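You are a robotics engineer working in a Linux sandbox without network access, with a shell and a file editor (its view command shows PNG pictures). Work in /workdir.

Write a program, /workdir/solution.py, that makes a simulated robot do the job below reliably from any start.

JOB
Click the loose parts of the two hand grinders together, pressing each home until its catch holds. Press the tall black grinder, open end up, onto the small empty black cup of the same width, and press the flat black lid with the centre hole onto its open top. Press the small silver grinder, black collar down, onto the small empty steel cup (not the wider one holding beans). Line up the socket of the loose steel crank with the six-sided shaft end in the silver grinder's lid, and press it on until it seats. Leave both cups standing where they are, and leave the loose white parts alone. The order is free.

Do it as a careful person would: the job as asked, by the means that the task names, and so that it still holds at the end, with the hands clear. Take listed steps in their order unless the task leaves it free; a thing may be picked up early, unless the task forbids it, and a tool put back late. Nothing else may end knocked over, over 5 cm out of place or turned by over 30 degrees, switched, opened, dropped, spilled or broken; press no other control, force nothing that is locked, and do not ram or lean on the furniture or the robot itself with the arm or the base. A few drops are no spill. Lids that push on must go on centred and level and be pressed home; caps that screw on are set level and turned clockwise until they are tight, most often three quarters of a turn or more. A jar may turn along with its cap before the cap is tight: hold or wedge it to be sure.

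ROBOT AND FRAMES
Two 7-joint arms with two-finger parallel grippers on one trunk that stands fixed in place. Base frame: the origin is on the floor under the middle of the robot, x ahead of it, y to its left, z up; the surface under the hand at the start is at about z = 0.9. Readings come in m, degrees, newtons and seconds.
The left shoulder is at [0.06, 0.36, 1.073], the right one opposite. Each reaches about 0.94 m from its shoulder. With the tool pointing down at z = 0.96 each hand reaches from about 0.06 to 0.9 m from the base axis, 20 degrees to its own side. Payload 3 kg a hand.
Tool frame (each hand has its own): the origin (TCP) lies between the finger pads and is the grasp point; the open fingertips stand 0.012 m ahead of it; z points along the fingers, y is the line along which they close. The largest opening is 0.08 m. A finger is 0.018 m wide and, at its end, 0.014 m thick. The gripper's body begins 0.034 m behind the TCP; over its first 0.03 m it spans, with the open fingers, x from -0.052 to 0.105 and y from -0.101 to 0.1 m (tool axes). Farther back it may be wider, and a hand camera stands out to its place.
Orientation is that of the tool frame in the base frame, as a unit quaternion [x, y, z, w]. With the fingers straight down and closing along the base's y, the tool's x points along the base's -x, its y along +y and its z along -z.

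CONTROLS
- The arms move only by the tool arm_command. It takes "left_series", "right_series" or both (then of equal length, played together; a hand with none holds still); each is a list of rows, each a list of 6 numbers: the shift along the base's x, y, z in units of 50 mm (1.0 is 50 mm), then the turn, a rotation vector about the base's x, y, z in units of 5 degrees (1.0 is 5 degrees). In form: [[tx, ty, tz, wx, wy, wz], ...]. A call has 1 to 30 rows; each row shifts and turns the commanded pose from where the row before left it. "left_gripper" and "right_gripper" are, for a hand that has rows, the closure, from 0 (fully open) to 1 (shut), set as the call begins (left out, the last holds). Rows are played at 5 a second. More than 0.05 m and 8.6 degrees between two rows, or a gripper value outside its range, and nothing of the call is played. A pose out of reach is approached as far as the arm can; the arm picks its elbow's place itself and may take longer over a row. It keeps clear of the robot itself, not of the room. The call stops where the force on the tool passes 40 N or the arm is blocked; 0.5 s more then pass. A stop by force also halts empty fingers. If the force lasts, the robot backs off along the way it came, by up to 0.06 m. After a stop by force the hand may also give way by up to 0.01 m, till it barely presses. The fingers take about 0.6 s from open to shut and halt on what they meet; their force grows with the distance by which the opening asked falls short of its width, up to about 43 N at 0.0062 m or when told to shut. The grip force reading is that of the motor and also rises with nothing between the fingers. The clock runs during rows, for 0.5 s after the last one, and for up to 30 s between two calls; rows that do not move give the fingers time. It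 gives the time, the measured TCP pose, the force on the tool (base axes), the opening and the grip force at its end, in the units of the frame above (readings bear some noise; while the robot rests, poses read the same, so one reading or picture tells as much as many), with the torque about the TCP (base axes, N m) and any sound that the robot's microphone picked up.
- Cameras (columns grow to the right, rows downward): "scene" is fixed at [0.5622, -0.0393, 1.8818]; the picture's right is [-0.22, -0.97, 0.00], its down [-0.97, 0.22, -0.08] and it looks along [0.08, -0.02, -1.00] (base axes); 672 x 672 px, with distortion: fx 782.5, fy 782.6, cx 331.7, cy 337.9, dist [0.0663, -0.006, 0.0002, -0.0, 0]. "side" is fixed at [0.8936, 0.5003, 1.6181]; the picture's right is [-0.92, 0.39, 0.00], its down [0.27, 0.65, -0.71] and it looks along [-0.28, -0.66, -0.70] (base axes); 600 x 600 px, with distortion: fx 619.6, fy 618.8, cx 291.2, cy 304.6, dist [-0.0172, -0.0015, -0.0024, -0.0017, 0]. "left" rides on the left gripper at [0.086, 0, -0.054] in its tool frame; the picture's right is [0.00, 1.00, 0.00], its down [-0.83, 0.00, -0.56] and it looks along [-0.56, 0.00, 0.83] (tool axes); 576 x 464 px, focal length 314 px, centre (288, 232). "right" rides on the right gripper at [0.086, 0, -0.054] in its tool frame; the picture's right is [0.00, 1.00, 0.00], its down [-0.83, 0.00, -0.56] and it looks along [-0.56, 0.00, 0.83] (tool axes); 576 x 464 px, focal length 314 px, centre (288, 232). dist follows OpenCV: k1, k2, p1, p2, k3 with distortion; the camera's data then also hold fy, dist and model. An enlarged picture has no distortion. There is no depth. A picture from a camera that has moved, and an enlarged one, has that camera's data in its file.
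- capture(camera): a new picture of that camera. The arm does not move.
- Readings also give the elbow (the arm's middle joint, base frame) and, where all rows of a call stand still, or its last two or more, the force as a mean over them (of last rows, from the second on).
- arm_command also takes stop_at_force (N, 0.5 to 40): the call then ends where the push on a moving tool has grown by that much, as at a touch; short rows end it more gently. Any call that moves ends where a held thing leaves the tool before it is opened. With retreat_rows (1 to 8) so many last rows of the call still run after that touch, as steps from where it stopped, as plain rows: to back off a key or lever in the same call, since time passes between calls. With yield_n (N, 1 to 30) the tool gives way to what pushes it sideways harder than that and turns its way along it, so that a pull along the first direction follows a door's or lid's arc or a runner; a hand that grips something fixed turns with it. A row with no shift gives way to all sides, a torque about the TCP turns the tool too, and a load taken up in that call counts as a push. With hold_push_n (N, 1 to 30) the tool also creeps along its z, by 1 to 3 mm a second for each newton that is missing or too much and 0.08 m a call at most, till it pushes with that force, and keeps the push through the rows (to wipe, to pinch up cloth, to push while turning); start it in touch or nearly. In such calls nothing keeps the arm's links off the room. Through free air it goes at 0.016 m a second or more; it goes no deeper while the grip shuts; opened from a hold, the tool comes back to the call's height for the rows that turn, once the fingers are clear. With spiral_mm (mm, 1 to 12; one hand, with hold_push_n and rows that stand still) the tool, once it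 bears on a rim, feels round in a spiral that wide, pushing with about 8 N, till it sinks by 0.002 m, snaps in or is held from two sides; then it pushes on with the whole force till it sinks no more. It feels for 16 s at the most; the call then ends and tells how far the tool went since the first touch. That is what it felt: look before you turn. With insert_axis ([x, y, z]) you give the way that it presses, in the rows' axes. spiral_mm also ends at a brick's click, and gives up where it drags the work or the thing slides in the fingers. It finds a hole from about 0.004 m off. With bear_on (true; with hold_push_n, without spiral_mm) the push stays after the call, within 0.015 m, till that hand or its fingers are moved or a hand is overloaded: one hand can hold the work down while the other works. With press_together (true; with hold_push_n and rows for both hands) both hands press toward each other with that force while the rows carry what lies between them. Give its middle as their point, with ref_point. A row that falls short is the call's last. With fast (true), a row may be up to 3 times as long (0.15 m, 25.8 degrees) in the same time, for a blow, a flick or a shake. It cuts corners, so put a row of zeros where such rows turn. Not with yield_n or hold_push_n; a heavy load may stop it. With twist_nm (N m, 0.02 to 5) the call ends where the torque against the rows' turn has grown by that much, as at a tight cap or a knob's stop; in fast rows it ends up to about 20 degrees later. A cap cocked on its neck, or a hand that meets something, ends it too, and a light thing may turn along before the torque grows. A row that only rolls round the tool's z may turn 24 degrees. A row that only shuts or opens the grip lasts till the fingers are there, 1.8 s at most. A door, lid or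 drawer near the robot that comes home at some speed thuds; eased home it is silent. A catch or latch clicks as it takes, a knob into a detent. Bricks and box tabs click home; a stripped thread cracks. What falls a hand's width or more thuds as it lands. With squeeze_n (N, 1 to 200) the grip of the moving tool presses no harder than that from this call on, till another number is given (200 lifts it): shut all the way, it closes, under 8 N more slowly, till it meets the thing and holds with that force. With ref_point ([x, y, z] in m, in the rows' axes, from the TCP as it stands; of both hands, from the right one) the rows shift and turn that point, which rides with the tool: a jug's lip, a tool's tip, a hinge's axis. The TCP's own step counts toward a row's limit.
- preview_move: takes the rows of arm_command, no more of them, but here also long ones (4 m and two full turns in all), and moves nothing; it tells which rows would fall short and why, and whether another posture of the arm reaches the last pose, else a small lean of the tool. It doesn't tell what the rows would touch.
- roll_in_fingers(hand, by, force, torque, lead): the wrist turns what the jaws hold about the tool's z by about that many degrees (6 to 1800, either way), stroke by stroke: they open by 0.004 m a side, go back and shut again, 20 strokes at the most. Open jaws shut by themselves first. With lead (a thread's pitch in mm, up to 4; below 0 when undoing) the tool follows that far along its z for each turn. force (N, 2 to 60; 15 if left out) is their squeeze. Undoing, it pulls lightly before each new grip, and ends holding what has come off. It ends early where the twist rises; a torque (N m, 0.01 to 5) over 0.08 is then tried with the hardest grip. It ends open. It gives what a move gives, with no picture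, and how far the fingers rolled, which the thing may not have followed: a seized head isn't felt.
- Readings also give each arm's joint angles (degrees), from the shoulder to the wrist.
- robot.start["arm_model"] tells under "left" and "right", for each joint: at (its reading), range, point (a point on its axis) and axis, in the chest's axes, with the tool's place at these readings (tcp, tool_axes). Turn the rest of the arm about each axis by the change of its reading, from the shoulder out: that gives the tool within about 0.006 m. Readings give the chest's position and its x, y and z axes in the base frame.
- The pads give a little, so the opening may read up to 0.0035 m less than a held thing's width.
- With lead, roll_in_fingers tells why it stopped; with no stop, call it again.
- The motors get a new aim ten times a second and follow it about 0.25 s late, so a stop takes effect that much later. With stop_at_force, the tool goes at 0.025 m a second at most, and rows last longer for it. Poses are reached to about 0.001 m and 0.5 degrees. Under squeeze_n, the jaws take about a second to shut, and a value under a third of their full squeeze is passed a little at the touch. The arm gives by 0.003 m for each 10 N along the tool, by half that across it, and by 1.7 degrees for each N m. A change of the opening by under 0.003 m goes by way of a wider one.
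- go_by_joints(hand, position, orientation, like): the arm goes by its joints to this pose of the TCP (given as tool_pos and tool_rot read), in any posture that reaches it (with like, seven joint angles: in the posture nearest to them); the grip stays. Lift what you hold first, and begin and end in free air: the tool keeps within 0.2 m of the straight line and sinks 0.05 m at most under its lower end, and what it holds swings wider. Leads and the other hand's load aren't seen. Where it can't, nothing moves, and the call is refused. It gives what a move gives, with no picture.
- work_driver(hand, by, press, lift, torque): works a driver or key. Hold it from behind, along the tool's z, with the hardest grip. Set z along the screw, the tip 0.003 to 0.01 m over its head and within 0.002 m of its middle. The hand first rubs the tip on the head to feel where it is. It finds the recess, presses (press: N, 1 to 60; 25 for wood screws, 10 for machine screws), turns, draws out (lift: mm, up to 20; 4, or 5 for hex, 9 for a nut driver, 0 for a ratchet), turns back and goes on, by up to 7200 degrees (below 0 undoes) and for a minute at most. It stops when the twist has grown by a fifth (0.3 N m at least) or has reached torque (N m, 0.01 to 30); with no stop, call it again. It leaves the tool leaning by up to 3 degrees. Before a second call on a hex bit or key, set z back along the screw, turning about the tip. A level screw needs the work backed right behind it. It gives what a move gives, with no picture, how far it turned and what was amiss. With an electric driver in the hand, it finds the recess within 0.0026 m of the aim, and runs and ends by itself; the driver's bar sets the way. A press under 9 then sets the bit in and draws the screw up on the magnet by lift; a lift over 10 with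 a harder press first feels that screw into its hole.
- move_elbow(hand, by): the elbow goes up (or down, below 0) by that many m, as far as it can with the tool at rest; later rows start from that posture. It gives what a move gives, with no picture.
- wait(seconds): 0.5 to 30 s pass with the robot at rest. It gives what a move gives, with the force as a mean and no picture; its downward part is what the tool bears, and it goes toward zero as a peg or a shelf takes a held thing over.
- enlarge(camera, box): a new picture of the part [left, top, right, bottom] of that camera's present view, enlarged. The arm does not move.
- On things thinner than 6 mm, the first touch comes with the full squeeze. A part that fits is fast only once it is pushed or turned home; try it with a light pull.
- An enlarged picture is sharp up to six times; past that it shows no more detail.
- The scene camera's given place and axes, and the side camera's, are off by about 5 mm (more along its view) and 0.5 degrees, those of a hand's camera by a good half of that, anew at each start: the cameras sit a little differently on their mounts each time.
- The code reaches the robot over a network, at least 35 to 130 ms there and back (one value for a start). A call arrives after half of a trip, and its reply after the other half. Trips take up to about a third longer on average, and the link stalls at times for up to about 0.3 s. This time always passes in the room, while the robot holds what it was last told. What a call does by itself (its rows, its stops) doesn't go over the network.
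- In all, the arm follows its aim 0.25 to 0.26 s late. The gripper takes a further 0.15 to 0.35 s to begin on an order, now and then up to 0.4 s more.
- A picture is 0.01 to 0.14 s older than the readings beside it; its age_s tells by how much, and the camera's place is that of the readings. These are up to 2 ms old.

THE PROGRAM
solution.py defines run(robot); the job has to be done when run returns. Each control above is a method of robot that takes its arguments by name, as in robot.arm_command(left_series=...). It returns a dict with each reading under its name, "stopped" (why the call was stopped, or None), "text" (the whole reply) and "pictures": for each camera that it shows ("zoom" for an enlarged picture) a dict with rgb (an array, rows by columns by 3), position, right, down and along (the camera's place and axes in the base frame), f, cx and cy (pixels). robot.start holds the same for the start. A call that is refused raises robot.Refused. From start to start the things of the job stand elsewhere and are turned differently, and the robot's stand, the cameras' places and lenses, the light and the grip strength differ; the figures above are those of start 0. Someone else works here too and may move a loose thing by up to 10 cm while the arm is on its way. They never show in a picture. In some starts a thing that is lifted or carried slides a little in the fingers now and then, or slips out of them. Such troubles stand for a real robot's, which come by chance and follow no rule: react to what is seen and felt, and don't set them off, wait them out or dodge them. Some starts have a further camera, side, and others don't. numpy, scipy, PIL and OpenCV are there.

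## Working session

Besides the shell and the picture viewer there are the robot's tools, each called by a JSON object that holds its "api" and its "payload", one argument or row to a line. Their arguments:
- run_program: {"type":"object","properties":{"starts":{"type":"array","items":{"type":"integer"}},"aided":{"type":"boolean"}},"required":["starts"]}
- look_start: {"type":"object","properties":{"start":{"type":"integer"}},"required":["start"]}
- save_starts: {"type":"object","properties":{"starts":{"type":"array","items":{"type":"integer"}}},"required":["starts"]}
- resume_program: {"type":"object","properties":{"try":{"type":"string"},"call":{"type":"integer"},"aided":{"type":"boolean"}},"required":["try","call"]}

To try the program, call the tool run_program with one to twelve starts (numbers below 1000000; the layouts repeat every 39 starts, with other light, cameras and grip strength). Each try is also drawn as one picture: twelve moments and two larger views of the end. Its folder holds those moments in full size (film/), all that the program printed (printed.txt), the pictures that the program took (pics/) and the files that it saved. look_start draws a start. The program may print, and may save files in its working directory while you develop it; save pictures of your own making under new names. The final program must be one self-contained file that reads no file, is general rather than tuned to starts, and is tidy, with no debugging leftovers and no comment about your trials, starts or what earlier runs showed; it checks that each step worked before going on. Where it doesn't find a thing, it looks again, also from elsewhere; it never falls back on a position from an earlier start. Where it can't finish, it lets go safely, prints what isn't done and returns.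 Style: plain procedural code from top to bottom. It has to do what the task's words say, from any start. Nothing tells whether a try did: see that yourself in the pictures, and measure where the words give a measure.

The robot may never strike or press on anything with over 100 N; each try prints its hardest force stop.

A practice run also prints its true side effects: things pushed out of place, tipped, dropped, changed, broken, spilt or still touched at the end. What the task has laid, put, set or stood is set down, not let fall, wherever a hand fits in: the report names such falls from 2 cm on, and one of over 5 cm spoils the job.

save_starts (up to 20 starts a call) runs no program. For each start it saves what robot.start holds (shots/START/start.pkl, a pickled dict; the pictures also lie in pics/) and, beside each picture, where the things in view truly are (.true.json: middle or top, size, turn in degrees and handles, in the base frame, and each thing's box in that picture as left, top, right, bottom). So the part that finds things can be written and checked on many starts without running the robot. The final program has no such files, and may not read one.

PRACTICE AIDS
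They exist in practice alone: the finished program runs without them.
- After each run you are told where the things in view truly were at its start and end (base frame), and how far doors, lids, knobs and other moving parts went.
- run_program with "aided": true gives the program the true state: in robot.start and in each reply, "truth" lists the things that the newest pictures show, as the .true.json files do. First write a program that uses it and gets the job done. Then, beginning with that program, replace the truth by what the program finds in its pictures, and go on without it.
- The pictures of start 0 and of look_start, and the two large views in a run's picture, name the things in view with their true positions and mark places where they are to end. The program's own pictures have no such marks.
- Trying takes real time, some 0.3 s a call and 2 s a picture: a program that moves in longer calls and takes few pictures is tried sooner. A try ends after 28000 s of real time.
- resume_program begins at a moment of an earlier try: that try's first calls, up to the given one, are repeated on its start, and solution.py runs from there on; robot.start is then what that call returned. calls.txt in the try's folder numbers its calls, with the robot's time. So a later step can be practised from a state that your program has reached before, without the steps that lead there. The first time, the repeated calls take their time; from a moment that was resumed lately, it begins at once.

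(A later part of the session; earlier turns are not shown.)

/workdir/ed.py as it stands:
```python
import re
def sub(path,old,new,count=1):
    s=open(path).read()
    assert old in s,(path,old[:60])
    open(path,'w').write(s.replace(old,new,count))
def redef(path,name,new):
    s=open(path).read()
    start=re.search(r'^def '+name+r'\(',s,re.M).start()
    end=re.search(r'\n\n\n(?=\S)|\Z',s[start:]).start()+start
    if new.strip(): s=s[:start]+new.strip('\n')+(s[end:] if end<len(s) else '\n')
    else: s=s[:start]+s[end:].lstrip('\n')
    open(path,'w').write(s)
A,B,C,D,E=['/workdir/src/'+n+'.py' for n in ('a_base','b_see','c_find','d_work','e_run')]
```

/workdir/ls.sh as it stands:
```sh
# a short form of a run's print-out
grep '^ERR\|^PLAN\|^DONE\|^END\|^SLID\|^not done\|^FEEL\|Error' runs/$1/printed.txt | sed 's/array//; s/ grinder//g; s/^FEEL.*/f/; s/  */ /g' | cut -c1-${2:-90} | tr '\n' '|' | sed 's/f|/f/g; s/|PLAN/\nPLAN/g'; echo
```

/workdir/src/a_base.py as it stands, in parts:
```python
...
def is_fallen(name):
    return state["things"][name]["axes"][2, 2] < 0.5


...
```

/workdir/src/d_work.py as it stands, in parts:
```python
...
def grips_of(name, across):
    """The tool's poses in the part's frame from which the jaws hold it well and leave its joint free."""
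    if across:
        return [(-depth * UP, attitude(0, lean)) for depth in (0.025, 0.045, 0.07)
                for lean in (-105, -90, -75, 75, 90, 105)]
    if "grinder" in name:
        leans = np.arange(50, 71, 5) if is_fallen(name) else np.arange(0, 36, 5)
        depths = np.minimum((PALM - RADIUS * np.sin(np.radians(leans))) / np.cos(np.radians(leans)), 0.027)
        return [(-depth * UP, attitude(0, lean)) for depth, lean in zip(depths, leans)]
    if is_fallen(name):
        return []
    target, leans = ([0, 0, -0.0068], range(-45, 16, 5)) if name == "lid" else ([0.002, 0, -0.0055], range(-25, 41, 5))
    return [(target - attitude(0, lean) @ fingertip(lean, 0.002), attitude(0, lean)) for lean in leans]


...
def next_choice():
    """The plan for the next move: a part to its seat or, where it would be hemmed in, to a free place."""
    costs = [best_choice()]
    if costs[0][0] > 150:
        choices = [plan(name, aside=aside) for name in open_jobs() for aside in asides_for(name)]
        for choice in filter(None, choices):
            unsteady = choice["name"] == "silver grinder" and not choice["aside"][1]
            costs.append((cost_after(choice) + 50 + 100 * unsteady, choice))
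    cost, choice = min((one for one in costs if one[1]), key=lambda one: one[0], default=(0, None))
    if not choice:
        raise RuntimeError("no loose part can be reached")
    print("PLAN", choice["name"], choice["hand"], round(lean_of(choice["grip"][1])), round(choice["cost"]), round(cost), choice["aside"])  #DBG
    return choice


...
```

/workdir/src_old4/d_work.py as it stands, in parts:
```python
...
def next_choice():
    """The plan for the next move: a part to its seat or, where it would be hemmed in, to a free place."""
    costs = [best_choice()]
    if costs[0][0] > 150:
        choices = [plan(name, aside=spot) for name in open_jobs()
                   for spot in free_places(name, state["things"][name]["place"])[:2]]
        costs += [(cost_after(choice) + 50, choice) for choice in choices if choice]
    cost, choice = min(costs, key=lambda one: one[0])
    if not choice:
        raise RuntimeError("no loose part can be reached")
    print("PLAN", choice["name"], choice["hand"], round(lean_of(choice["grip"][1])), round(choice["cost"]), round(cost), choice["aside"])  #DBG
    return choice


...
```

{"api": "run_program", "payload": {
  "starts": [54,56,39,84,85,86,87,88,89,90,91,92]
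}}

```text
start 54: the program ran to its end; ended at 535 s after 265 calls; force stops 0; side effects: none; picture: runs/043_start54/film.png
truly, at the start (base frame, m): tall grinder catch cup middle [0.856, 0.002, 0.926], turned 98.0 degrees; tall coffee grinder middle [0.76, 0.01, 0.973], turned 90.0 degrees; small grinder catch cup middle [0.629, -0.011, 0.926], turned 89.0 degrees; small grinder hex drive middle [0.74, -0.25, 0.998], turned 90.0 degrees; small grinder lid middle [0.74, -0.25, 1.0], turned 90.0 degrees; small coffee grinder middle [0.74, -0.25, 0.961], turned 90.0 degrees; small grinder crank handle middle [0.61, -0.131, 0.902], turned 90.0 degrees; small grinder crank knob middle [0.61, -0.08, 0.923], turned to -0.0 degrees (shut 0.0, open 360.0); glass succulent planter middle [0.64, -0.56, 0.942], turned 90.0 degrees; plunger middle [0.649, 0.455, 1.023], turned 110.0 degrees; tall grinder shaft middle [0.76, 0.01, 0.957], turned to -0.0 degrees (shut 0.0, open 360.0); small grinder click washer middle [0.875, -0.142, 0.902], turned 105.0 degrees; tall grinder lid middle [0.72, 0.28, 0.906], turned 90.0 degrees; small grinder adjustment nut middle [0.905, -0.162, 0.903], turned 130.0 degrees
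truly, at the end (base frame, m): tall grinder catch cup middle [0.856, 0.002, 0.926], turned 98.0 degrees; tall coffee grinder middle [0.856, 0.002, 1.002], turned 90.0 degrees; small grinder catch cup middle [0.629, -0.011, 0.926], turned 89.0 degrees; small grinder hex drive middle [0.629, -0.011, 1.027], turned 99.0 degrees; plunger middle [0.649, 0.455, 1.023], turned 110.0 degrees; coffee press middle [0.64, 0.48, 0.986], turned 110.0 degrees
truly, parts that move: small grinder crank knob turns from 0 (shut) to 360 (open) degrees: -0 at the start, -0 to -0 on the way, 0 at the end; tall grinder shaft turns from 0 (shut) to 360 (open) degrees: -0 at the start, -0 to -0 on the way, -0 at the end; kitchen scale tare button slides from 0 (shut) to 2 (open) mm: -0 at the start, -0 to -0 on the way, -0 at the end; tall grinder burr spring slides from 0 (shut) to 2 (open) mm: 0 at the start, 0 to 0 on the way, 0 at the end; small grinder shaft turns from 0 (shut) to 360 (open) degrees: -0 at the start, -0 to -0 on the way, -0 at the end

start 56: the program ran to its end; ended at 504 s after 253 calls; force stops 0; side effects: none; picture: runs/043_start56/film.png
truly, at the start (base frame, m): tall grinder catch cup middle [0.623, 0.227, 0.926], turned 146.0 degrees; tall coffee grinder middle [0.76, 0.01, 0.973], turned 90.0 degrees; small grinder catch cup middle [0.762, -0.056, 0.926], turned -101.0 degrees; small grinder hex drive middle [0.74, -0.25, 0.998], turned 90.0 degrees; plunger middle [0.649, 0.455, 1.023], turned 110.0 degrees; small grinder lid middle [0.74, -0.25, 1.0], turned 90.0 degrees; tall grinder lid middle [0.72, 0.28, 0.906], turned 90.0 degrees; small grinder crank handle middle [0.61, -0.131, 0.902], turned 90.0 degrees; small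 grinder crank knob middle [0.61, -0.08, 0.923], turned to -0.0 degrees (shut 0.0, open 360.0); tall grinder shaft middle [0.76, 0.01, 0.957], turned to -0.0 degrees (shut 0.0, open 360.0); small coffee grinder middle [0.74, -0.25, 0.961], turned 90.0 degrees; coffee press middle [0.64, 0.48, 0.986], turned 110.0 degrees; tall grinder ring burr middle [0.76, 0.01, 0.918], turned 90.0 degrees; tall grinder cone burr middle [0.76, 0.01, 0.918], turned 90.0 degrees
truly, at the end (base frame, m): tall grinder catch cup middle [0.623, 0.227, 0.926], turned 146.0 degrees; tall coffee grinder middle [0.623, 0.227, 1.002], turned 114.0 degrees; small grinder catch cup middle [0.762, -0.055, 0.926], turned -101.0 degrees; small grinder hex drive middle [0.762, -0.055, 1.027], turned 102.0 degrees; tall grinder lid middle [0.623, 0.227, 1.054], turned 90.0 degrees; plunger middle [0.649, 0.455, 1.023], turned 110.0 degrees; coffee press middle [0.64, 0.48, 0.986], turned 110.0 degrees
truly, parts that move: small grinder crank knob turns from 0 (shut) to 360 (open) degrees: -0 at the start, -0.1 to -0 on the way, -0.1 at the end; tall grinder shaft turns from 0 (shut) to 360 (open) degrees: -0 at the start, -0 to -0 on the way, 0 at the end; kitchen scale tare button slides from 0 (shut) to 2 (open) mm: -0 at the start, -0 to -0 on the way, -0 at the end; small grinder shaft turns from 0 (shut) to 360 (open) degrees: -0 at the start, -0 to -0 on the way, -0 at the end

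start 39: the program ran to its end; ended at 462 s after 225 calls; force stops 0; side effects: none; picture: runs/043_start39/film.png
truly, at the start (base frame, m): tall grinder catch cup middle [0.684, 0.136, 0.926], turned -163.0 degrees; tall coffee grinder middle [0.81, -0.04, 0.973], turned 90.0 degrees; small grinder catch cup middle [0.723, -0.033, 0.926], turned 100.0 degrees; small grinder hex drive middle [0.79, -0.3, 0.998], turned 90.0 degrees; plunger middle [0.699, 0.405, 1.023], turned 110.0 degrees; coffee press middle [0.69, 0.43, 0.986], turned 110.0 degrees; tall grinder lid middle [0.77, 0.23, 0.906], turned 90.0 degrees; small grinder lid middle [0.79, -0.3, 1.0], turned 90.0 degrees; small grinder crank handle middle [0.66, -0.181, 0.902], turned 90.0 degrees; small grinder crank knob middle [0.66, -0.13, 0.923], turned to -0.0 degrees (shut 0.0, open 360.0); small coffee grinder middle [0.79, -0.3, 0.961], turned 90.0 degrees; tall grinder shaft middle [0.81, -0.04, 0.957], turned to -0.0 degrees (shut 0.0, open 360.0); tall grinder ring burr middle [0.81, -0.04, 0.918], turned 90.0 degrees; tall grinder cone burr middle [0.81, -0.04, 0.918], turned 90.0 degrees; glass succulent planter middle [0.69, -0.61, 0.942], turned 90.0 degrees
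truly, at the end (base frame, m): tall grinder catch cup middle [0.684, 0.136, 0.926], turned -163.0 degrees; tall coffee grinder middle [0.684, 0.136, 1.002], turned 102.0 degrees; small grinder catch cup middle [0.723, -0.033, 0.926], turned 100.0 degrees; small grinder hex drive middle [0.723, -0.033, 1.027], turned 111.0 degrees; plunger middle [0.699, 0.405, 1.023], turned 110.0 degrees; tall grinder lid middle [0.684, 0.136, 1.054], turned 30.0 degrees; coffee press middle [0.69, 0.43, 0.986], turned 110.0 degrees
truly, parts that move: small grinder crank knob turns from 0 (shut) to 360 (open) degrees: -0 at the start, -0 to -0 on the way, -0 at the end; tall grinder shaft turns from 0 (shut) to 360 (open) degrees: -0 at the start, -0 to -0 on the way, 0 at the end

start 84: the program ran to its end; ended at 545 s after 246 calls; force stops 0; side effects: none; picture: runs/043_start84/film.png
truly, at the start (base frame, m): tall grinder catch cup middle [0.678, 0.114, 0.926], turned 131.0 degrees; tall coffee grinder middle [0.71, 0.01, 0.973], turned 90.0 degrees; small grinder catch cup middle [0.614, -0.041, 0.926], turned -116.0 degrees; small grinder hex drive middle [0.69, -0.25, 0.998], turned 90.0 degrees; small grinder lid middle [0.69, -0.25, 1.0], turned 90.0 degrees; small coffee grinder middle [0.69, -0.25, 0.961], turned 90.0 degrees; plunger middle [0.599, 0.455, 1.023], turned 110.0 degrees; tall grinder lid middle [0.67, 0.28, 0.906], turned 90.0 degrees; small grinder crank handle middle [0.56, -0.131, 0.902], turned 90.0 degrees; coffee press middle [0.59, 0.48, 0.986], turned 110.0 degrees; small grinder crank knob middle [0.56, -0.08, 0.923], turned to -0.0 degrees (shut 0.0, open 360.0); tall grinder shaft middle [0.71, 0.01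, 0.957], turned to -0.0 degrees (shut 0.0, open 360.0); small grinder click washer middle [0.826, -0.141, 0.902], turned 105.0 degrees; small grinder adjustment nut middle [0.855, -0.162, 0.903], turned 130.0 degrees; glass succulent planter middle [0.59, -0.56, 0.942], turned 90.0 degrees; small grinder ring burr middle [0.843, -0.096, 0.907], turned -12.0 degrees
truly, at the end (base frame, m): tall grinder catch cup middle [0.678, 0.114, 0.926], turned 131.0 degrees; tall coffee grinder middle [0.678, 0.114, 1.002], turned 90.0 degrees; small grinder catch cup middle [0.634, -0.134, 0.926], turned -108.0 degrees; small grinder hex drive middle [0.634, -0.134, 1.027], turned 90.0 degrees; plunger middle [0.599, 0.455, 1.023], turned 110.0 degrees; coffee press middle [0.59, 0.48, 0.986], turned 110.0 degrees; small grinder lid middle [0.634, -0.134, 1.03], turned 90.0 degrees; small coffee grinder middle [0.634, -0.134, 0.99], turned 90.0 degrees; tall grinder lid middle [0.678, 0.114, 1.054], turned 78.0 degrees; glass succulent planter middle [0.59, -0.56, 0.942], turned 90.0 degrees; small grinder crank handle middle [0.676, -0.11, 1.037], turned 29.0 degrees
truly, parts that move: small grinder crank knob turns from 0 (shut) to 360 (open) degrees: -0 at the start, -0 to 0.3 on the way, 0.3 at the end; tall grinder shaft turns from 0 (shut) to 360 (open) degrees: -0 at the start, -0 to -0 on the way, -0 at the end; kitchen scale tare button slides from 0 (shut) to 2 (open) mm: -0 at the start, -0 to -0 on the way, -0 at the end; small grinder shaft turns from 0 (shut) to 360 (open) degrees: -0 at the start, -0 to -0 on the way, -0 at the end

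start 85: the program ran to its end; ended at 570 s after 269 calls; force stops 0; side effects: none; picture: runs/043_start85/film.png
truly, at the start (base frame, m): tall grinder catch cup middle [0.733, 0.101, 0.926], turned -56.0 degrees; tall coffee grinder middle [0.81, 0.01, 0.973], turned 90.0 degrees; small grinder catch cup middle [0.67, -0.317, 0.926], turned -87.0 degrees; small grinder hex drive middle [0.79, -0.25, 0.998], turned 90.0 degrees; tall grinder shaft middle [0.81, 0.01, 0.957], turned to -0.0 degrees (shut 0.0, open 360.0); small grinder crank knob middle [0.66, -0.08, 0.923], turned to -0.0 degrees (shut 0.0, open 360.0); tall grinder lid middle [0.77, 0.28, 0.906], turned 90.0 degrees; tall grinder ring burr middle [0.81, 0.01, 0.918], turned 90.0 degrees; plunger middle [0.699, 0.455, 1.023], turned 110.0 degrees; tall grinder cone burr middle [0.81, 0.01, 0.918], turned 90.0 degrees; small grinder lid middle [0.79, -0.25, 1.0], turned 90.0 degrees; small grinder crank handle middle [0.66, -0.131, 0.902], turned 90.0 degrees; coffee press middle [0.69, 0.48, 0.986], turned 110.0 degrees; small coffee grinder middle [0.79, -0.25, 0.961], turned 90.0 degrees; glass succulent planter middle [0.69, -0.56, 0.942], turned 90.0 degrees
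truly, at the end (base frame, m): tall grinder catch cup middle [0.733, 0.101, 0.926], turned -56.0 degrees; tall coffee grinder middle [0.733, 0.101, 1.002], turned 102.0 degrees; small grinder catch cup middle [0.619, -0.273, 0.926], turned -88.0 degrees; small grinder hex drive middle [0.619, -0.273, 1.027], turned 91.0 degrees; small grinder lid middle [0.619, -0.273, 1.03], turned 90.0 degrees; small grinder crank handle middle [0.66, -0.248, 1.037], turned 31.0 degrees; small coffee grinder middle [0.619, -0.273, 0.99], turned 90.0 degrees; plunger middle [0.699, 0.455, 1.023], turned 110.0 degrees; small grinder crank knob middle [0.7, -0.225, 1.067], turned to 0.3 degrees (shut 0.0, open 360.0); coffee press middle [0.69, 0.48, 0.986], turned 110.0 degrees
truly, parts that move: tall grinder shaft turns from 0 (shut) to 360 (open) degrees: -0 at the start, -0 to -0 on the way, -0 at the end; small grinder crank knob turns from 0 (shut) to 360 (open) degrees: -0 at the start, -0 to 0.3 on the way, 0.3 at the end

start 86: the program ran to its end; ended at 468 s after 228 calls; force stops 0; side effects: none; picture: runs/043_start86/film.png
truly, at the start (base frame, m): tall grinder catch cup middle [0.782, 0.175, 0.926], turned -112.0 degrees; tall coffee grinder middle [0.71, -0.04, 0.973], turned 90.0 degrees; small grinder catch cup middle [0.79, -0.255, 0.926], turned 18.0 degrees; small grinder hex drive middle [0.69, -0.3, 0.998], turned 90.0 degrees; small grinder lid middle [0.69, -0.3, 1.0], turned 90.0 degrees; small grinder crank handle middle [0.56, -0.181, 0.902], turned 90.0 degrees; small grinder crank knob middle [0.56, -0.13, 0.923], turned to -0.0 degrees (shut 0.0, open 360.0); small coffee grinder middle [0.69, -0.3, 0.961],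 turned 90.0 degrees; plunger middle [0.599, 0.405, 1.023], turned 110.0 degrees; tall grinder shaft middle [0.71, -0.04, 0.957], turned to -0.0 degrees (shut 0.0, open 360.0); tall grinder lid middle [0.67, 0.23, 0.906], turned 90.0 degrees; coffee press middle [0.59, 0.43, 0.986], turned 110.0 degrees; tall grinder ring burr middle [0.71, -0.04, 0.918], turned 90.0 degrees; tall grinder cone burr middle [0.71, -0.04, 0.918], turned 90.0 degrees
truly, at the end (base frame, m): tall grinder catch cup middle [0.781, 0.175, 0.926], turned -112.0 degrees; tall coffee grinder middle [0.781, 0.175, 1.002], turned 126.0 degrees; small grinder catch cup middle [0.79, -0.254, 0.926], turned 18.0 degrees; small grinder hex drive middle [0.791, -0.255, 1.027], turned 87.0 degrees; plunger middle [0.599, 0.405, 1.023], turned 110.0 degrees; coffee press middle [0.59, 0.43, 0.986], turned 110.0 degrees
truly, parts that move: small grinder crank knob turns from 0 (shut) to 360 (open) degrees: -0 at the start, -0 to -0 on the way, 0 at the end; tall grinder shaft turns from 0 (shut) to 360 (open) degrees: -0 at the start, -0 to -0 on the way, -0 at the end; kitchen scale tare button slides from 0 (shut) to 2 (open) mm: -0 at the start, -0 to -0 on the way, -0 at the end; small grinder shaft turns from 0 (shut) to 360 (open) degrees: -0 at the start, -0 to -0 on the way, 0 at the end

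start 87: the program ran to its end; ended at 551 s after 282 calls; force stops 0; side effects: none; picture: runs/043_start87/film.png
truly, at the start (base frame, m): tall grinder catch cup middle [0.735, 0.065, 0.926], turned 114.0 degrees; tall coffee grinder middle [0.76, -0.04, 0.973], turned 90.0 degrees; small grinder catch cup middle [0.684, -0.055, 0.926], turned -141.0 degrees; small grinder hex drive middle [0.74, -0.3, 0.998], turned 90.0 degrees; small grinder lid middle [0.74, -0.3, 1.0], turned 90.0 degrees; plunger middle [0.649, 0.405, 1.023], turned 110.0 degrees; small grinder crank handle middle [0.61, -0.181, 0.902], turned 90.0 degrees; small coffee grinder middle [0.74, -0.3, 0.961], turned 90.0 degrees; small grinder crank knob middle [0.61, -0.13, 0.923], turned to -0.0 degrees (shut 0.0, open 360.0); tall grinder lid middle [0.72, 0.23, 0.906], turned 90.0 degrees; coffee press middle [0.64, 0.43, 0.986], turned 110.0 degrees; tall grinder shaft middle [0.76, -0.04, 0.957], turned to -0.0 degrees (shut 0.0, open 360.0); tall grinder ring burr middle [0.76, -0.04, 0.918], turned 90.0 degrees; tall grinder cone burr middle [0.76, -0.04, 0.918], turned 90.0 degrees; glass succulent planter middle [0.64, -0.61, 0.942], turned 90.0 degrees; small grinder click washer middle [0.875, -0.192, 0.902], turned 105.0 degrees
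truly, at the end (base frame, m): tall grinder catch cup middle [0.735, 0.065, 0.926], turned 114.0 degrees; tall coffee grinder middle [0.735, 0.065, 1.002], turned 102.0 degrees; small grinder catch cup middle [0.684, -0.055, 0.926], turned -141.0 degrees; small grinder hex drive middle [0.684, -0.055, 1.027], turned 114.0 degrees; plunger middle [0.649, 0.405, 1.023], turned 110.0 degrees; coffee press middle [0.64, 0.43, 0.986], turned 110.0 degrees; small grinder crank knob middle [0.728, -0.139, 1.067], turned to -0.1 degrees (shut 0.0, open 360.0)
truly, parts that move: small grinder crank knob turns from 0 (shut) to 360 (open) degrees: -0 at the start, -0.1 to -0 on the way, -0.1 at the end; tall grinder shaft turns from 0 (shut) to 360 (open) degrees: -0 at the start, -0 to -0 on the way, 0 at the end

start 88: the program ran to its end; ended at 479 s after 222 calls; force stops 0; side effects: none; picture: runs/043_start88/film.png
truly, at the start (base frame, m): tall grinder catch cup middle [0.687, 0.12, 0.926], turned -19.0 degrees; tall coffee grinder middle [0.81, 0.01, 0.973], turned 90.0 degrees; small grinder catch cup middle [0.706, -0.3, 0.926], turned -77.0 degrees; small grinder hex drive middle [0.79, -0.25, 0.998], turned 90.0 degrees; small grinder lid middle [0.79, -0.25, 1.0], turned 90.0 degrees; small coffee grinder middle [0.79, -0.25, 0.961], turned 90.0 degrees; glass succulent planter middle [0.69, -0.56, 0.942], turned 90.0 degrees; small grinder crank handle middle [0.66, -0.131, 0.902], turned 90.0 degrees; small grinder crank knob middle [0.66, -0.08, 0.923], turned to -0.0 degrees (shut 0.0, open 360.0); plunger middle [0.699, 0.455, 1.023], turned 110.0 degrees
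truly, at the end (base frame, m): tall grinder catch cup middle [0.687, 0.12, 0.926], turned -19.0 degrees; tall coffee grinder middle [0.687, 0.12, 1.002], turned 90.0 degrees; small grinder catch cup middle [0.705, -0.3, 0.926], turned -78.0 degrees; small grinder hex drive middle [0.706, -0.3, 1.027], turned 78.0 degrees; plunger middle [0.699, 0.455, 1.023], turned 110.0 degrees; small grinder lid middle [0.706, -0.3, 1.03], turned 78.0 degrees; small coffee grinder middle [0.706, -0.3, 0.99], turned 78.0 degrees; small grinder crank handle middle [0.752, -0.287, 1.037], turned 16.0 degrees; tall grinder lid middle [0.687, 0.12, 1.054], turned 78.0 degrees; coffee press middle [0.69, 0.48, 0.986], turned 110.0 degrees
truly, parts that move: small grinder crank knob turns from 0 (shut) to 360 (open) degrees: -0 at the start, -0.3 to -0 on the way, -0.3 at the end; tall grinder shaft turns from 0 (shut) to 360 (open) degrees: -0 at the start, -0 to -0 on the way, -0 at the end; small grinder shaft turns from 0 (shut) to 360 (open) degrees: -0 at the start, -0 to -0 on the way, -0 at the end

start 89: the program ran to its end; ended at 1276 s after 580 calls; force stops 0; side effects: none; picture: runs/043_start89/film.png
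truly, at the start (base frame, m): tall grinder catch cup middle [0.884, 0.183, 0.926], turned -16.0 degrees; tall coffee grinder middle [0.76, -0.04, 0.973], turned 90.0 degrees; small grinder catch cup middle [0.615, -0.284, 0.926], turned -78.0 degrees; small grinder hex drive middle [0.74, -0.3, 0.998], turned 90.0 degrees; small grinder crank handle middle [0.61, -0.181, 0.902], turned 90.0 degrees; small grinder lid middle [0.74, -0.3, 1.0], turned 90.0 degrees; small grinder crank knob middle [0.61, -0.13, 0.923], turned to -0.0 degrees (shut 0.0, open 360.0); plunger middle [0.649, 0.405, 1.023], turned 110.0 degrees; small coffee grinder middle [0.74, -0.3, 0.961], turned 90.0 degrees; tall grinder shaft middle [0.76, -0.04, 0.957], turned to -0.0 degrees (shut 0.0, open 360.0); tall grinder lid middle [0.72, 0.23, 0.906], turned 90.0 degrees
truly, at the end (base frame, m): tall grinder catch cup middle [0.866, 0.105, 0.926], turned -13.0 degrees; tall coffee grinder middle [0.866, 0.105, 1.002], turned 78.0 degrees; small grinder catch cup middle [0.615, -0.284, 0.926], turned -79.0 degrees; small grinder hex drive middle [0.615, -0.284, 1.027], turned 78.0 degrees; small grinder lid middle [0.615, -0.284, 1.03], turned 78.0 degrees; plunger middle [0.649, 0.405, 1.023], turned 110.0 degrees; small grinder crank handle middle [0.661, -0.27, 1.037], turned 18.0 degrees; small coffee grinder middle [0.615, -0.284, 0.99], turned 78.0 degrees; small grinder crank knob middle [0.706, -0.255, 1.067], turned to -0.1 degrees (shut 0.0, open 360.0); coffee press middle [0.64, 0.43, 0.986], turned 110.0 degrees
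truly, parts that move: small grinder crank knob turns from 0 (shut) to 360 (open) degrees: -0 at the start, -0.1 to -0 on the way, -0.1 at the end; tall grinder shaft turns from 0 (shut) to 360 (open) degrees: -0 at the start, -0 to -0 on the way, 0 at the end; kitchen scale tare button slides from 0 (shut) to 2 (open) mm: -0 at the start, -0 to -0 on the way, -0 at the end; tall grinder burr spring slides from 0 (shut) to 2 (open) mm: 0 at the start, 0 to 0 on the way, 0 at the end

start 90: the program ran to its end; ended at 465 s after 228 calls; force stops 0; side effects: none; picture: runs/043_start90/film.png
truly, at the start (base frame, m): tall grinder catch cup middle [0.654, 0.177, 0.926], turned -7.0 degrees; tall coffee grinder middle [0.71, 0.01, 0.973], turned 90.0 degrees; small grinder catch cup middle [0.795, -0.253, 0.926], turned 58.0 degrees; small grinder hex drive middle [0.69, -0.25, 0.998], turned 90.0 degrees; small grinder lid middle [0.69, -0.25, 1.0], turned 90.0 degrees; small grinder crank handle middle [0.56, -0.131, 0.902], turned 90.0 degrees; small grinder crank knob middle [0.56, -0.08, 0.923], turned to -0.0 degrees (shut 0.0, open 360.0); small coffee grinder middle [0.69, -0.25, 0.961], turned 90.0 degrees; tall grinder shaft middle [0.71, 0.01, 0.957], turned to -0.0 degrees (shut 0.0, open 360.0); plunger middle [0.599, 0.455, 1.023], turned 110.0 degrees; tall grinder lid middle [0.67, 0.28, 0.906], turned 90.0 degrees; tall grinder ring burr middle [0.71, 0.01, 0.918], turned 90.0 degrees; tall grinder cone burr middle [0.71, 0.01, 0.918], turned 90.0 degrees; coffee press middle [0.59, 0.48, 0.986], turned 110.0 degrees; glass succulent planter middle [0.59, -0.56, 0.942], turned 90.0 degrees
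truly, at the end (base frame, m): tall grinder catch cup middle [0.654, 0.177, 0.926], turned -7.0 degrees; tall coffee grinder middle [0.654, 0.177, 1.002], turned 102.0 degrees; small grinder catch cup middle [0.795, -0.253, 0.926], turned 58.0 degrees; small grinder hex drive middle [0.795, -0.253, 1.027], turned 74.0 degrees; plunger middle [0.599, 0.455, 1.023], turned 110.0 degrees; coffee press middle [0.59, 0.48, 0.986], turned 110.0 degrees; tall grinder lid middle [0.654, 0.177, 1.055], turned -162.0 degrees; glass succulent planter middle [0.59, -0.56, 0.942], turned 90.0 degrees
truly, parts that move: small grinder crank knob turns from 0 (shut) to 360 (open) degrees: -0 at the start, -0 to -0 on the way, -0 at the end; tall grinder shaft turns from 0 (shut) to 360 (open) degrees: -0 at the start, -0 to -0 on the way, -0 at the end; kitchen scale tare button slides from 0 (shut) to 2 (open) mm: -0 at the start, -0 to -0 on the way, -0 at the end; small grinder shaft turns from 0 (shut) to 360 (open) degrees: -0 at the start, -0 to -0 on the way, -0 at the end

start 91: the program ran to its end; ended at 609 s after 286 calls; force stops 0; side effects: none; picture: runs/043_start91/film.png
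truly, at the start (base frame, m): tall grinder catch cup middle [0.834, 0.13, 0.926], turned 164.0 degrees; tall coffee grinder middle [0.71, -0.04, 0.973], turned 90.0 degrees; small grinder catch cup middle [0.688, -0.124, 0.926], turned -6.0 degrees; small grinder hex drive middle [0.69, -0.3, 0.998], turned 90.0 degrees; plunger middle [0.599, 0.405, 1.023], turned 110.0 degrees; tall grinder lid middle [0.67, 0.23, 0.906], turned 90.0 degrees; tall grinder shaft middle [0.71, -0.04, 0.957], turned to -0.0 degrees (shut 0.0, open 360.0); small grinder lid middle [0.69, -0.3, 1.0], turned 90.0 degrees; coffee press middle [0.59, 0.43, 0.986], turned 110.0 degrees; tall grinder ring burr middle [0.71, -0.04, 0.918], turned 90.0 degrees; tall grinder cone burr middle [0.71, -0.04, 0.918], turned 90.0 degrees; small grinder crank handle middle [0.56, -0.181, 0.902], turned 90.0 degrees; small coffee grinder middle [0.69, -0.3, 0.961], turned 90.0 degrees; small grinder crank knob middle [0.56, -0.13, 0.923], turned to -0.0 degrees (shut 0.0, open 360.0); kitchen scale middle [0.89, 0.31, 0.909], turned 90.0 degrees
truly, at the end (base frame, m): tall grinder catch cup middle [0.833, 0.13, 0.926], turned 163.0 degrees; tall coffee grinder middle [0.833, 0.13, 1.002], turned 114.0 degrees; small grinder catch cup middle [0.732, -0.093, 0.926], turned -8.0 degrees; small grinder hex drive middle [0.732, -0.093, 1.027], turned 114.0 degrees; plunger middle [0.599, 0.405, 1.023], turned 110.0 degrees; coffee press middle [0.59, 0.43, 0.986], turned 110.0 degrees
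truly, parts that move: tall grinder shaft turns from 0 (shut) to 360 (open) degrees: -0 at the start, -0 to -0 on the way, -0 at the end; small grinder crank knob turns from 0 (shut) to 360 (open) degrees: -0 at the start, -0.2 to -0 on the way, -0.2 at the end; kitchen scale tare button slides from 0 (shut) to 2 (open) mm: -0 at the start, -0 to -0 on the way, -0 at the end; small grinder shaft turns from 0 (shut) to 360 (open) degrees: -0 at the start, -0 to -0 on the way, -0 at the end; tall grinder burr spring slides from 0 (shut) to 2 (open) mm: 0 at the start, 0 to 0 on the way, 0 at the end

start 92: the program ran to its end; ended at 9538 s after 4340 calls; force stops 0; side effects: none; picture: runs/043_start92/film.png
truly, at the start (base frame, m): tall grinder catch cup middle [0.585, -0.051, 0.926], turned -86.0 degrees; tall coffee grinder middle [0.71, -0.04, 0.973], turned 90.0 degrees; small grinder catch cup middle [0.915, -0.173, 0.926], turned 168.0 degrees; small grinder hex drive middle [0.69, -0.3, 0.998], turned 90.0 degrees; small grinder lid middle [0.69, -0.3, 1.0], turned 90.0 degrees; small grinder crank handle middle [0.56, -0.181, 0.902], turned 90.0 degrees; small coffee grinder middle [0.69, -0.3, 0.961], turned 90.0 degrees; small grinder crank knob middle [0.56, -0.13, 0.923], turned to -0.0 degrees (shut 0.0, open 360.0); tall grinder shaft middle [0.71, -0.04, 0.957], turned to -0.0 degrees (shut 0.0, open 360.0); plunger middle [0.599, 0.405, 1.023], turned 110.0 degrees; tall grinder lid middle [0.67, 0.23, 0.906], turned 90.0 degrees; tall grinder ring burr middle [0.71, -0.04, 0.918], turned 90.0 degrees; glass succulent planter middle [0.59, -0.61, 0.942], turned 90.0 degrees; small grinder click washer middle [0.826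, -0.191, 0.902], turned 105.0 degrees; coffee press middle [0.59, 0.43, 0.986], turned 110.0 degrees; small grinder adjustment nut middle [0.855, -0.212, 0.903], turned 130.0 degrees
truly, at the end (base frame, m): tall grinder catch cup middle [0.585, -0.051, 0.926], turned -87.0 degrees; tall coffee grinder middle [0.585, -0.051, 1.002], turned 102.0 degrees; small grinder catch cup middle [1.014, -0.174, 0.926], turned 168.0 degrees; small grinder hex drive middle [0.69, -0.3, 0.998], turned 90.0 degrees; plunger middle [0.599, 0.405, 1.023], turned 110.0 degrees; coffee press middle [0.59, 0.43, 0.986], turned 110.0 degrees; small grinder lid middle [0.69, -0.3, 1.0], turned 90.0 degrees; tall grinder lid middle [0.585, -0.051, 1.055], turned 6.0 degrees; small coffee grinder middle [0.69, -0.3, 0.961], turned 90.0 degrees
truly, parts that move: small grinder crank knob turns from 0 (shut) to 360 (open) degrees: -0 at the start, -0.2 to 5.8 on the way, 5.8 at the end; tall grinder shaft turns from 0 (shut) to 360 (open) degrees: -0 at the start, -0 to -0 on the way, 0 at the end; kitchen scale tare button slides from 0 (shut) to 2 (open) mm: -0 at the start, -0 to -0 on the way, -0 at the end; small grinder shaft turns from 0 (shut) to 360 (open) degrees: -0 at the start, -0 to -0 on the way, -0 at the end; tall grinder burr spring slides from 0 (shut) to 2 (open) mm: 0 at the start, 0 to 0 on the way, 0 at the end
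```

```bash
cd /workdir; for s in 54 56 39 84 85 86 87 88 89 90 91; do echo "== $s: $(grep -c "'joints'" runs/043_start$s/printed.txt) $(grep -c "out of reach" runs/043_start$s/printed.txt) $(grep '^END' runs/043_start$s/printed.txt | cut -c1-30) $(grep '^ERR' runs/043_start$s/printed.txt | cut -c5-60 | tr '\n' '|')"; done; sh ls.sh 043_start92 100 | cut -c1-260 | head -60
```

```text
== 54: 0 0 END set() 0 4                  
== 56: 1 0 END set() 0 4                  
== 39: 0 0 END set() 0 4                  
== 84: 2 0 END set() 1 4                  the steel cup is not where it was seen|
== 85: 1 0 END set() 1 4                  the steel cup is not where it was seen|
== 86: 0 0 END set() 0 4                  
== 87: 1 0 END set() 0 4                  
== 88: 0 0 END set() 0 4                  
== 89: 3 0 END set() 5 4                  the black cup is not where it was seen|the lid slipped out of the fingers|the lid slipped out of the fingers|the lid has been turned over and has to be found again|the crank slipped out of the fingers|
== 90: 1 0 END set() 0 4                  
== 91: 2 0 END set() 1 4                  the steel cup is not where it was seen|
PLAN black right 0 0 57 None|SLID|ffDONE black
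PLAN lid left 5 4 57 None|fDONE lid
PLAN silver right 35 25 53 None|ERR the steel cup is not where it was seen
PLAN crank right 10 3 2073 (([ 0.62, -0.18]), None)
PLAN crank right 10 3 2073 (([ 0.72, -0.44]), None)
PLAN crank right 10 2 2072 (([ 0.62, -0.42]), None)
PLAN crank right 10 3 2073 (([ 0.62, -0.42]), None)
PLAN crank right 10 1 2071 (([ 0.62, -0.42]), None)
PLAN crank right 10 1 2071 (([ 0.62, -0.42]), None)
PLAN crank right 10 1 2071 (([ 0.62, -0.42]), None)
PLAN crank right 10 2 2072 (([ 0.72, -0.44]), None)|ERR the parts were only moved about
PLAN crank right 10 2 2072 (([ 0.76, -0.52]), None)
PLAN crank right 10 1 2071 (([ 0.74, -0.5 ]), None)
PLAN crank right 10 2 2072 (([ 0.76, -0.56]), None)
PLAN crank right 10 2 2072 (([ 0.72, -0.46]), None)
PLAN crank right 10 3 2073 (([ 0.62, -0.42]), None)
PLAN crank right 10 2 2072 (([ 0.7 , -0.46]), None)
PLAN crank right 10 3 2073 (([ 0.72, -0.44]), None)
PLAN crank right 10 2 2072 (([ 0.76, -0.52]), None)|ERR the parts were only moved about
PLAN crank right 10 3 2073 (([ 0.68, -0.44]), None)
PLAN crank right 10 2 2072 (([ 0.74, -0.46]), None)
PLAN crank right 15 3 2073 (([ 0.78, -0.44]), None)
PLAN crank right 10 3 2073 (([ 0.72, -0.44]), None)
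PLAN crank right 10 4 2074 (([ 0.72, -0.44]), None)
PLAN crank right 10 3 2073 (([ 0.7 , -0.46]), None)
PLAN crank right 15 3 2073 (([ 0.62, -0.42]), None)
PLAN crank right 10 2 2072 (([ 0.62, -0.42]), None)|ERR the parts were only moved about
PLAN crank right 10 4 2074 (([ 0.7 , -0.46]), None)
PLAN crank right 10 4 2074 (([ 0.7 , -0.46]), None)
PLAN crank right 15 3 2073 (([ 0.62, -0.42]), None)
PLAN crank right 15 6 2076 (([ 0.72, -0.44]), None)
PLAN crank right 10 2 2072 (([ 0.62, -0.42]), None)
PLAN crank right 10 3 2073 (([ 0.7 , -0.46]), None)
PLAN crank right 15 3 2073 (([ 0.62, -0.42]), None)
PLAN crank right 10 3 2073 (([ 0.72, -0.44]), None)|ERR the parts were only moved about
PLAN crank right 15 3 2073 (([ 0.72, -0.44]), None)
PLAN crank right 10 4 2074 (([ 0.72, -0.44]), None)
PLAN crank right 10 4 2074 (([ 0.7 , -0.46]), None)
PLAN crank right 10 4 2074 (([ 0.7 , -0.46]), None)
PLAN crank right 10 4 2074 (([ 0.7 , -0.46]), None)|SLID
PLAN crank right 10 4 2074 (([ 0.72, -0.44]), None)|SLID
PLAN crank right 15 7 2077 (([ 0.72, -0.48]), None)
PLAN crank right 10 3 2073 (([ 0.72, -0.44]), None)|ERR the parts were only moved about
PLAN crank right 10 5 2075 (([ 0.62, -0.42]), None)
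PLAN crank right 10 4 2074 (([ 0.62, -0.42]), None)
PLAN crank right 15 5 2075 (([ 0.72, -0.44]), None)
PLAN crank right 15 4 2074 (([ 0.62, -0.42]), None)
PLAN crank right 10 2 2072 (([ 0.62, -0.42]), None)
PLAN crank right 10 3 2073 (([ 0.62, -0.42]), None)
PLAN crank right 15 3 2073 (([ 0.62, -0.42]), None)
PLAN crank right 10 3 2073 (([ 0.62, -0.42]), None)|ERR the parts were only moved about
PLAN crank right 15 4 2074 (([ 0.72, -0.44]), None)
PLAN crank right 15 5 2075 (([ 0.7 , -0.46]), None)
PLAN crank right 15 4 2074 (([ 0.72, -0.44]), None)
PLAN crank right 10 4 2074 (([ 0.62, -0.42]), None)
PLAN crank right 10 3 2073 (([ 0.62, -0.42]), None)
PLAN crank right 10 4 2074 (([ 0.7 , -0.46]), None)
PLAN crank right 10 4 2074 (([ 0.72, -0.44]), None)
PLAN crank right 10 4 2074 (([ 0.7 , -0.46]), None)|ERR the parts were only moved about
PLAN crank right 10 4 2074 (([ 0.7 , -0.46]), None)
```

```bash
cd /workdir; python3 - <<'E'
import re,glob,numpy as np
for r in sorted(glob.glob('runs/043*')):
    J=[];E=[]
    for l in open(r+'/printed.txt'):
        m=re.search(r' J (.*?) E (\S+ \S+ \S+)',l)
        if m: J.append(list(map(int,m.group(1).split()))); E.append(list(map(float,m.group(2).split())))
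    J=np.array(J);E=np.array(E)
    print(r[5:],J.min(0),J.max(0),E[:,2].min())
E
cat plantest.py | head -40; tail -c 600 runs/043_start92/printed.txt | head -5; grep "not done" runs/043_start92/printed.txt
```

```text
043_start39 [ -49  -45   -4   46  -69   29 -165] [ 24  62  70 130  32 126  93] 1.166
043_start54 [-137  -65  -10   48  -65   10 -197] [ 32  57 147 140  73 122  96] 1.178
043_start56 [-119  -45   -7   49  -82   27 -165] [ 25  57 147 133  24 125 104] 1.204
043_start84 [-147  -63   -5   47  -83   17 -199] [ 17  61 151 135  82 135 102] 1.176
043_start85 [-148  -66  -10   44  -64    9 -197] [ 23  59 154 143  82 133 104] 1.177
043_start86 [ -68  -50  -10   49  -77   21 -165] [ 22  60  73 132  26 101 107] 1.191
043_start87 [-107  -45  -10   43  -87   40 -165] [ 32  70 144 130  24 125 105] 1.159
043_start88 [ -53  -47  -10   48  -66   19 -165] [ 22  55  60 131  24 119  96] 1.191
043_start89 [-146  -84  -18   44  -92   12 -193] [ 30  64 152 141  95 144  86] 1.115
043_start90 [-116  -44  -10   50  -80   16 -165] [ 25  59 146 130  44 123 101] 1.199
043_start91 [-130  -53  -10   46  -85   22 -165] [ 39  58 151 132  33 117  94] 1.185
043_start92 [-164  -86  -14   46  -76   21 -203] [ 30  57 152 142  95 140  94] 1.108
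from dv import *
import time
exec(open('src/x_aid.py').read())
def setup(k):
    state.update(mount={h:np.zeros(6) for h in HANDS},table=0.9,things={},held={h:None for h in HANDS},loose=set(SEAT))
    for f in glob.glob(f'shots/{k}/**/*.true.json',recursive=True):
        t=json.load(open(f)); from_truth(t if isinstance(t,list) else t.get('things'))
    T=state['things']
    g=T['black grinder']['place'] if 'black grinder' in T else T['silver grinder']['place']+[0.02,0.26,0]
    for n,o in (('black grinder',(0,0)),('silver grinder',(-.02,-.26)),('lid',(-.04,.27)),('crank',(-.15,-.188))):
        T.setdefault(n,{'place':np.array([g[0]+o[0],g[1]+o[1],0.9+HEIGHT[n]]),'axes':turn('ZY',[90,11.4]) if n=='crank' else np.eye(3)})
    state['clutter']=np.array([[g[0]-0.111,g[1]+0.445,0.055,1.125],[g[0]-0.12,g[1]-0.57,0.056,0.983],[g[0]+0.24,g[1]+0.16,0.03,0.96]])
    state['ground']=[t['place'][:2] for t in T.values()]
    return len(T)==6
if __name__=='__main__':
  for k in range(20):
    if not setup(k): print(k,'missing'); continue
    out=[]; t=time.time()
    try:
        while state['loose']:
            c=next_choice(); n=c['name']; out.append(f"{n[:6]} {c['hand'][0]} {lean_of(c['grip'][1]):.0f} ({c['cost']:.0f})")
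            if c['aside'] is not None: state['things'][n]={'place':c['aside'],'axes':c['put']}; out.append('ASIDE %s'%c['aside'].round(2)); continue
            state['things'][n]={'place':home_of(n),'axes':np.eye(3) if n!='crank' else c['put']}; state['loose'].remove(n)
    except RuntimeError as e: out.append(str(e))
    print(k,' | '.join(out),round(time.time()-t))
                                                                                                                                                                                                                                                                                                                                                                                                                                                                                                                                                                                                                       
not done: the crank is not on the silver grinder
not done: the silver grinder is not on the steel cup
```

```bash
cd /workdir; ls runs/043_start92 | grep -v view_; python3 - <<'E'
import re,glob,numpy as np
S=np.array([[0.06,.36],[0.06,-.36]])
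d=lambda p: np.linalg.norm(S-p,axis=1).min()
base={};moves=[];n=0
for r in sorted(glob.glob('runs/03[2-9]*')+glob.glob('runs/043*')):
    if r[5:8] in('033','036','038'): continue
    t=open(r+'/printed.txt').read(); k=int(r.split('start')[1]); n+=1
    for c in('black cup','steel cup'):
        P=[np.array(list(map(float,m.split()))) for m in re.findall(r'found %s \[(.*?)\]'%c,t)]
        T=[np.array(list(map(float,m.split())))/1000 for m in re.findall(r'top %s \[(.*?)\]'%c,t)]
        if not P: continue
        a=P[0][:2]; b=(T or P)[-1][:2]; base[k%39,c]=a
        if np.linalg.norm(a-b)>0.02: moves.append((k,c,a,b)); print(k,c,a,b.round(3),round(np.linalg.norm(a-b),3),round(d(a),3),round(d(b),3))
print(n,len(moves),sorted(round(d(p),2) for p in base.values())[-12:])
rg=np.random.default_rng(0)
for lim in(0.87,0.88,0.89,0.9,0.91,0.925):
    print(lim,[np.mean([d(p+rg.uniform(.05,.1)*np.array([np.cos(a),np.sin(a)]))>lim for (k,c),p in base.items() if c==cc for a in rg.uniform(0,6.283,200)]).round(3) for cc in('black cup','steel cup')])
E
```

```text
calls.txt
film
film.png
pics
printed.txt
solution.py
11 steel cup [ 0.614 -0.282] [ 0.546 -0.344] 0.092 0.559 0.487
13 black cup [0.834 0.134] [0.771 0.141] 0.064 0.806 0.744
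49 black cup [0.688 0.12 ] [0.701 0.07 ] 0.052 0.672 0.703
52 steel cup [ 0.69  -0.122] [ 0.649 -0.171] 0.063 0.673 0.619
53 black cup [ 0.586 -0.05 ] [ 0.651 -0.016] 0.074 0.611 0.684
55 steel cup [ 0.65  -0.296] [ 0.668 -0.213] 0.085 0.593 0.626
56 black cup [0.626 0.228] [0.572 0.162] 0.085 0.581 0.549
80 steel cup [ 0.88  -0.242] [ 0.929 -0.327] 0.098 0.828 0.869
84 steel cup [ 0.614 -0.042] [ 0.634 -0.134] 0.094 0.639 0.617
85 steel cup [ 0.67  -0.318] [ 0.621 -0.273] 0.067 0.611 0.567
89 black cup [0.884 0.186] [0.867 0.106] 0.082 0.842 0.846
91 steel cup [ 0.69  -0.124] [ 0.732 -0.093] 0.052 0.673 0.723
92 steel cup [ 0.916 -0.172] [ 1.012 -0.174] 0.096 0.876 0.97
57 13 [np.float64(0.75), np.float64(0.75), np.float64(0.75), np.float64(0.77), np.float64(0.77), np.float64(0.81), np.float64(0.83), np.float64(0.83), np.float64(0.84), np.float64(0.86), np.float64(0.87), np.float64(0.88)]
0.87 [np.float64(0.073), np.float64(0.062)]
0.88 [np.float64(0.054), np.float64(0.054)]
0.89 [np.float64(0.046), np.float64(0.042)]
0.9 [np.float64(0.043), np.float64(0.029)]
0.91 [np.float64(0.026), np.float64(0.022)]
0.925 [np.float64(0.012), np.float64(0.013)]
```

```bash
cd /workdir; python3 - <<'E'
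from ed import *
sub(D,'''np.arange(50, 71, 5) if is_fallen(name) else np.arange(0, 36, 5)''','''np.arange(50, 71, 5) if is_fallen(name) else np.arange(0, 51, 5)''')
sub(D,'''    cost, choice = min((one for one in costs if one[1]), key=lambda one: one[0], default=(0, None))
''','''    cost, choice = min(costs, key=lambda one: one[0])
''')
E
python3 - <<'E'
import re,glob,numpy as np
n=0
for r in sorted(glob.glob('/workdir/runs/0[34]*')):
    if r.split('/')[-1][:3] not in('032','034','035','037','039','043'): continue
    L=open(r+'/printed.txt').read().split('\n'); n+=1
    for i,l in enumerate(L):
        if l.startswith('ERR') and 'slipped' in l:
            ms=[x for x in L[max(0,i-30):i] if re.match(r'[\d.]+ [lr] ',x)]
            k=max(j for j,x in enumerate(ms) if 'gripper' in x) if any('gripper' in x for x in ms) else 0
            print(r.split('/')[-1], l[8:22], len(ms)-1-k, [' '.join(x.split()[2:5]) for x in (ms[k],ms[-2],ms[-1])])
print(n)
E
```

```text
032_start1 black grinder  2 ['0.6832 0.1331 0.923', '0.6828 0.1342 0.9534', '0.6851 0.1338 1.0628']
032_start1 black grinder  1 ['0.6612 0.136 0.9245', '0.6612 0.136 0.9245', '0.6622 0.1352 0.9621']
032_start1 lid slipped ou 2 ['0.77 0.2798 0.9196', '0.7697 0.2787 0.9489', '0.6784 0.2861 1.1022']
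032_start2 lid slipped ou 2 ['0.7199 0.3296 0.9197', '0.7198 0.3298 0.9493', '0.7731 0.2735 0.9495']
032_start5 lid slipped ou 2 ['0.7189 0.3289 0.919', '0.7183 0.3293 0.9494', '0.7277 0.3177 1.1203']
043_start89 lid slipped ou 2 ['0.7197 0.23 0.9188', '0.7197 0.23 0.9404', '0.766 0.1886 1.1201']
043_start89 lid slipped ou 25 ['0.8656 0.1063 1.0765', '0.8659 0.1059 1.1001', '0.8501 0.1126 1.1031']
043_start89 crank slipped  1 ['0.6192 -0.1583 0.92', '0.6192 -0.1583 0.92', '0.6193 -0.1583 0.9404']
57
```

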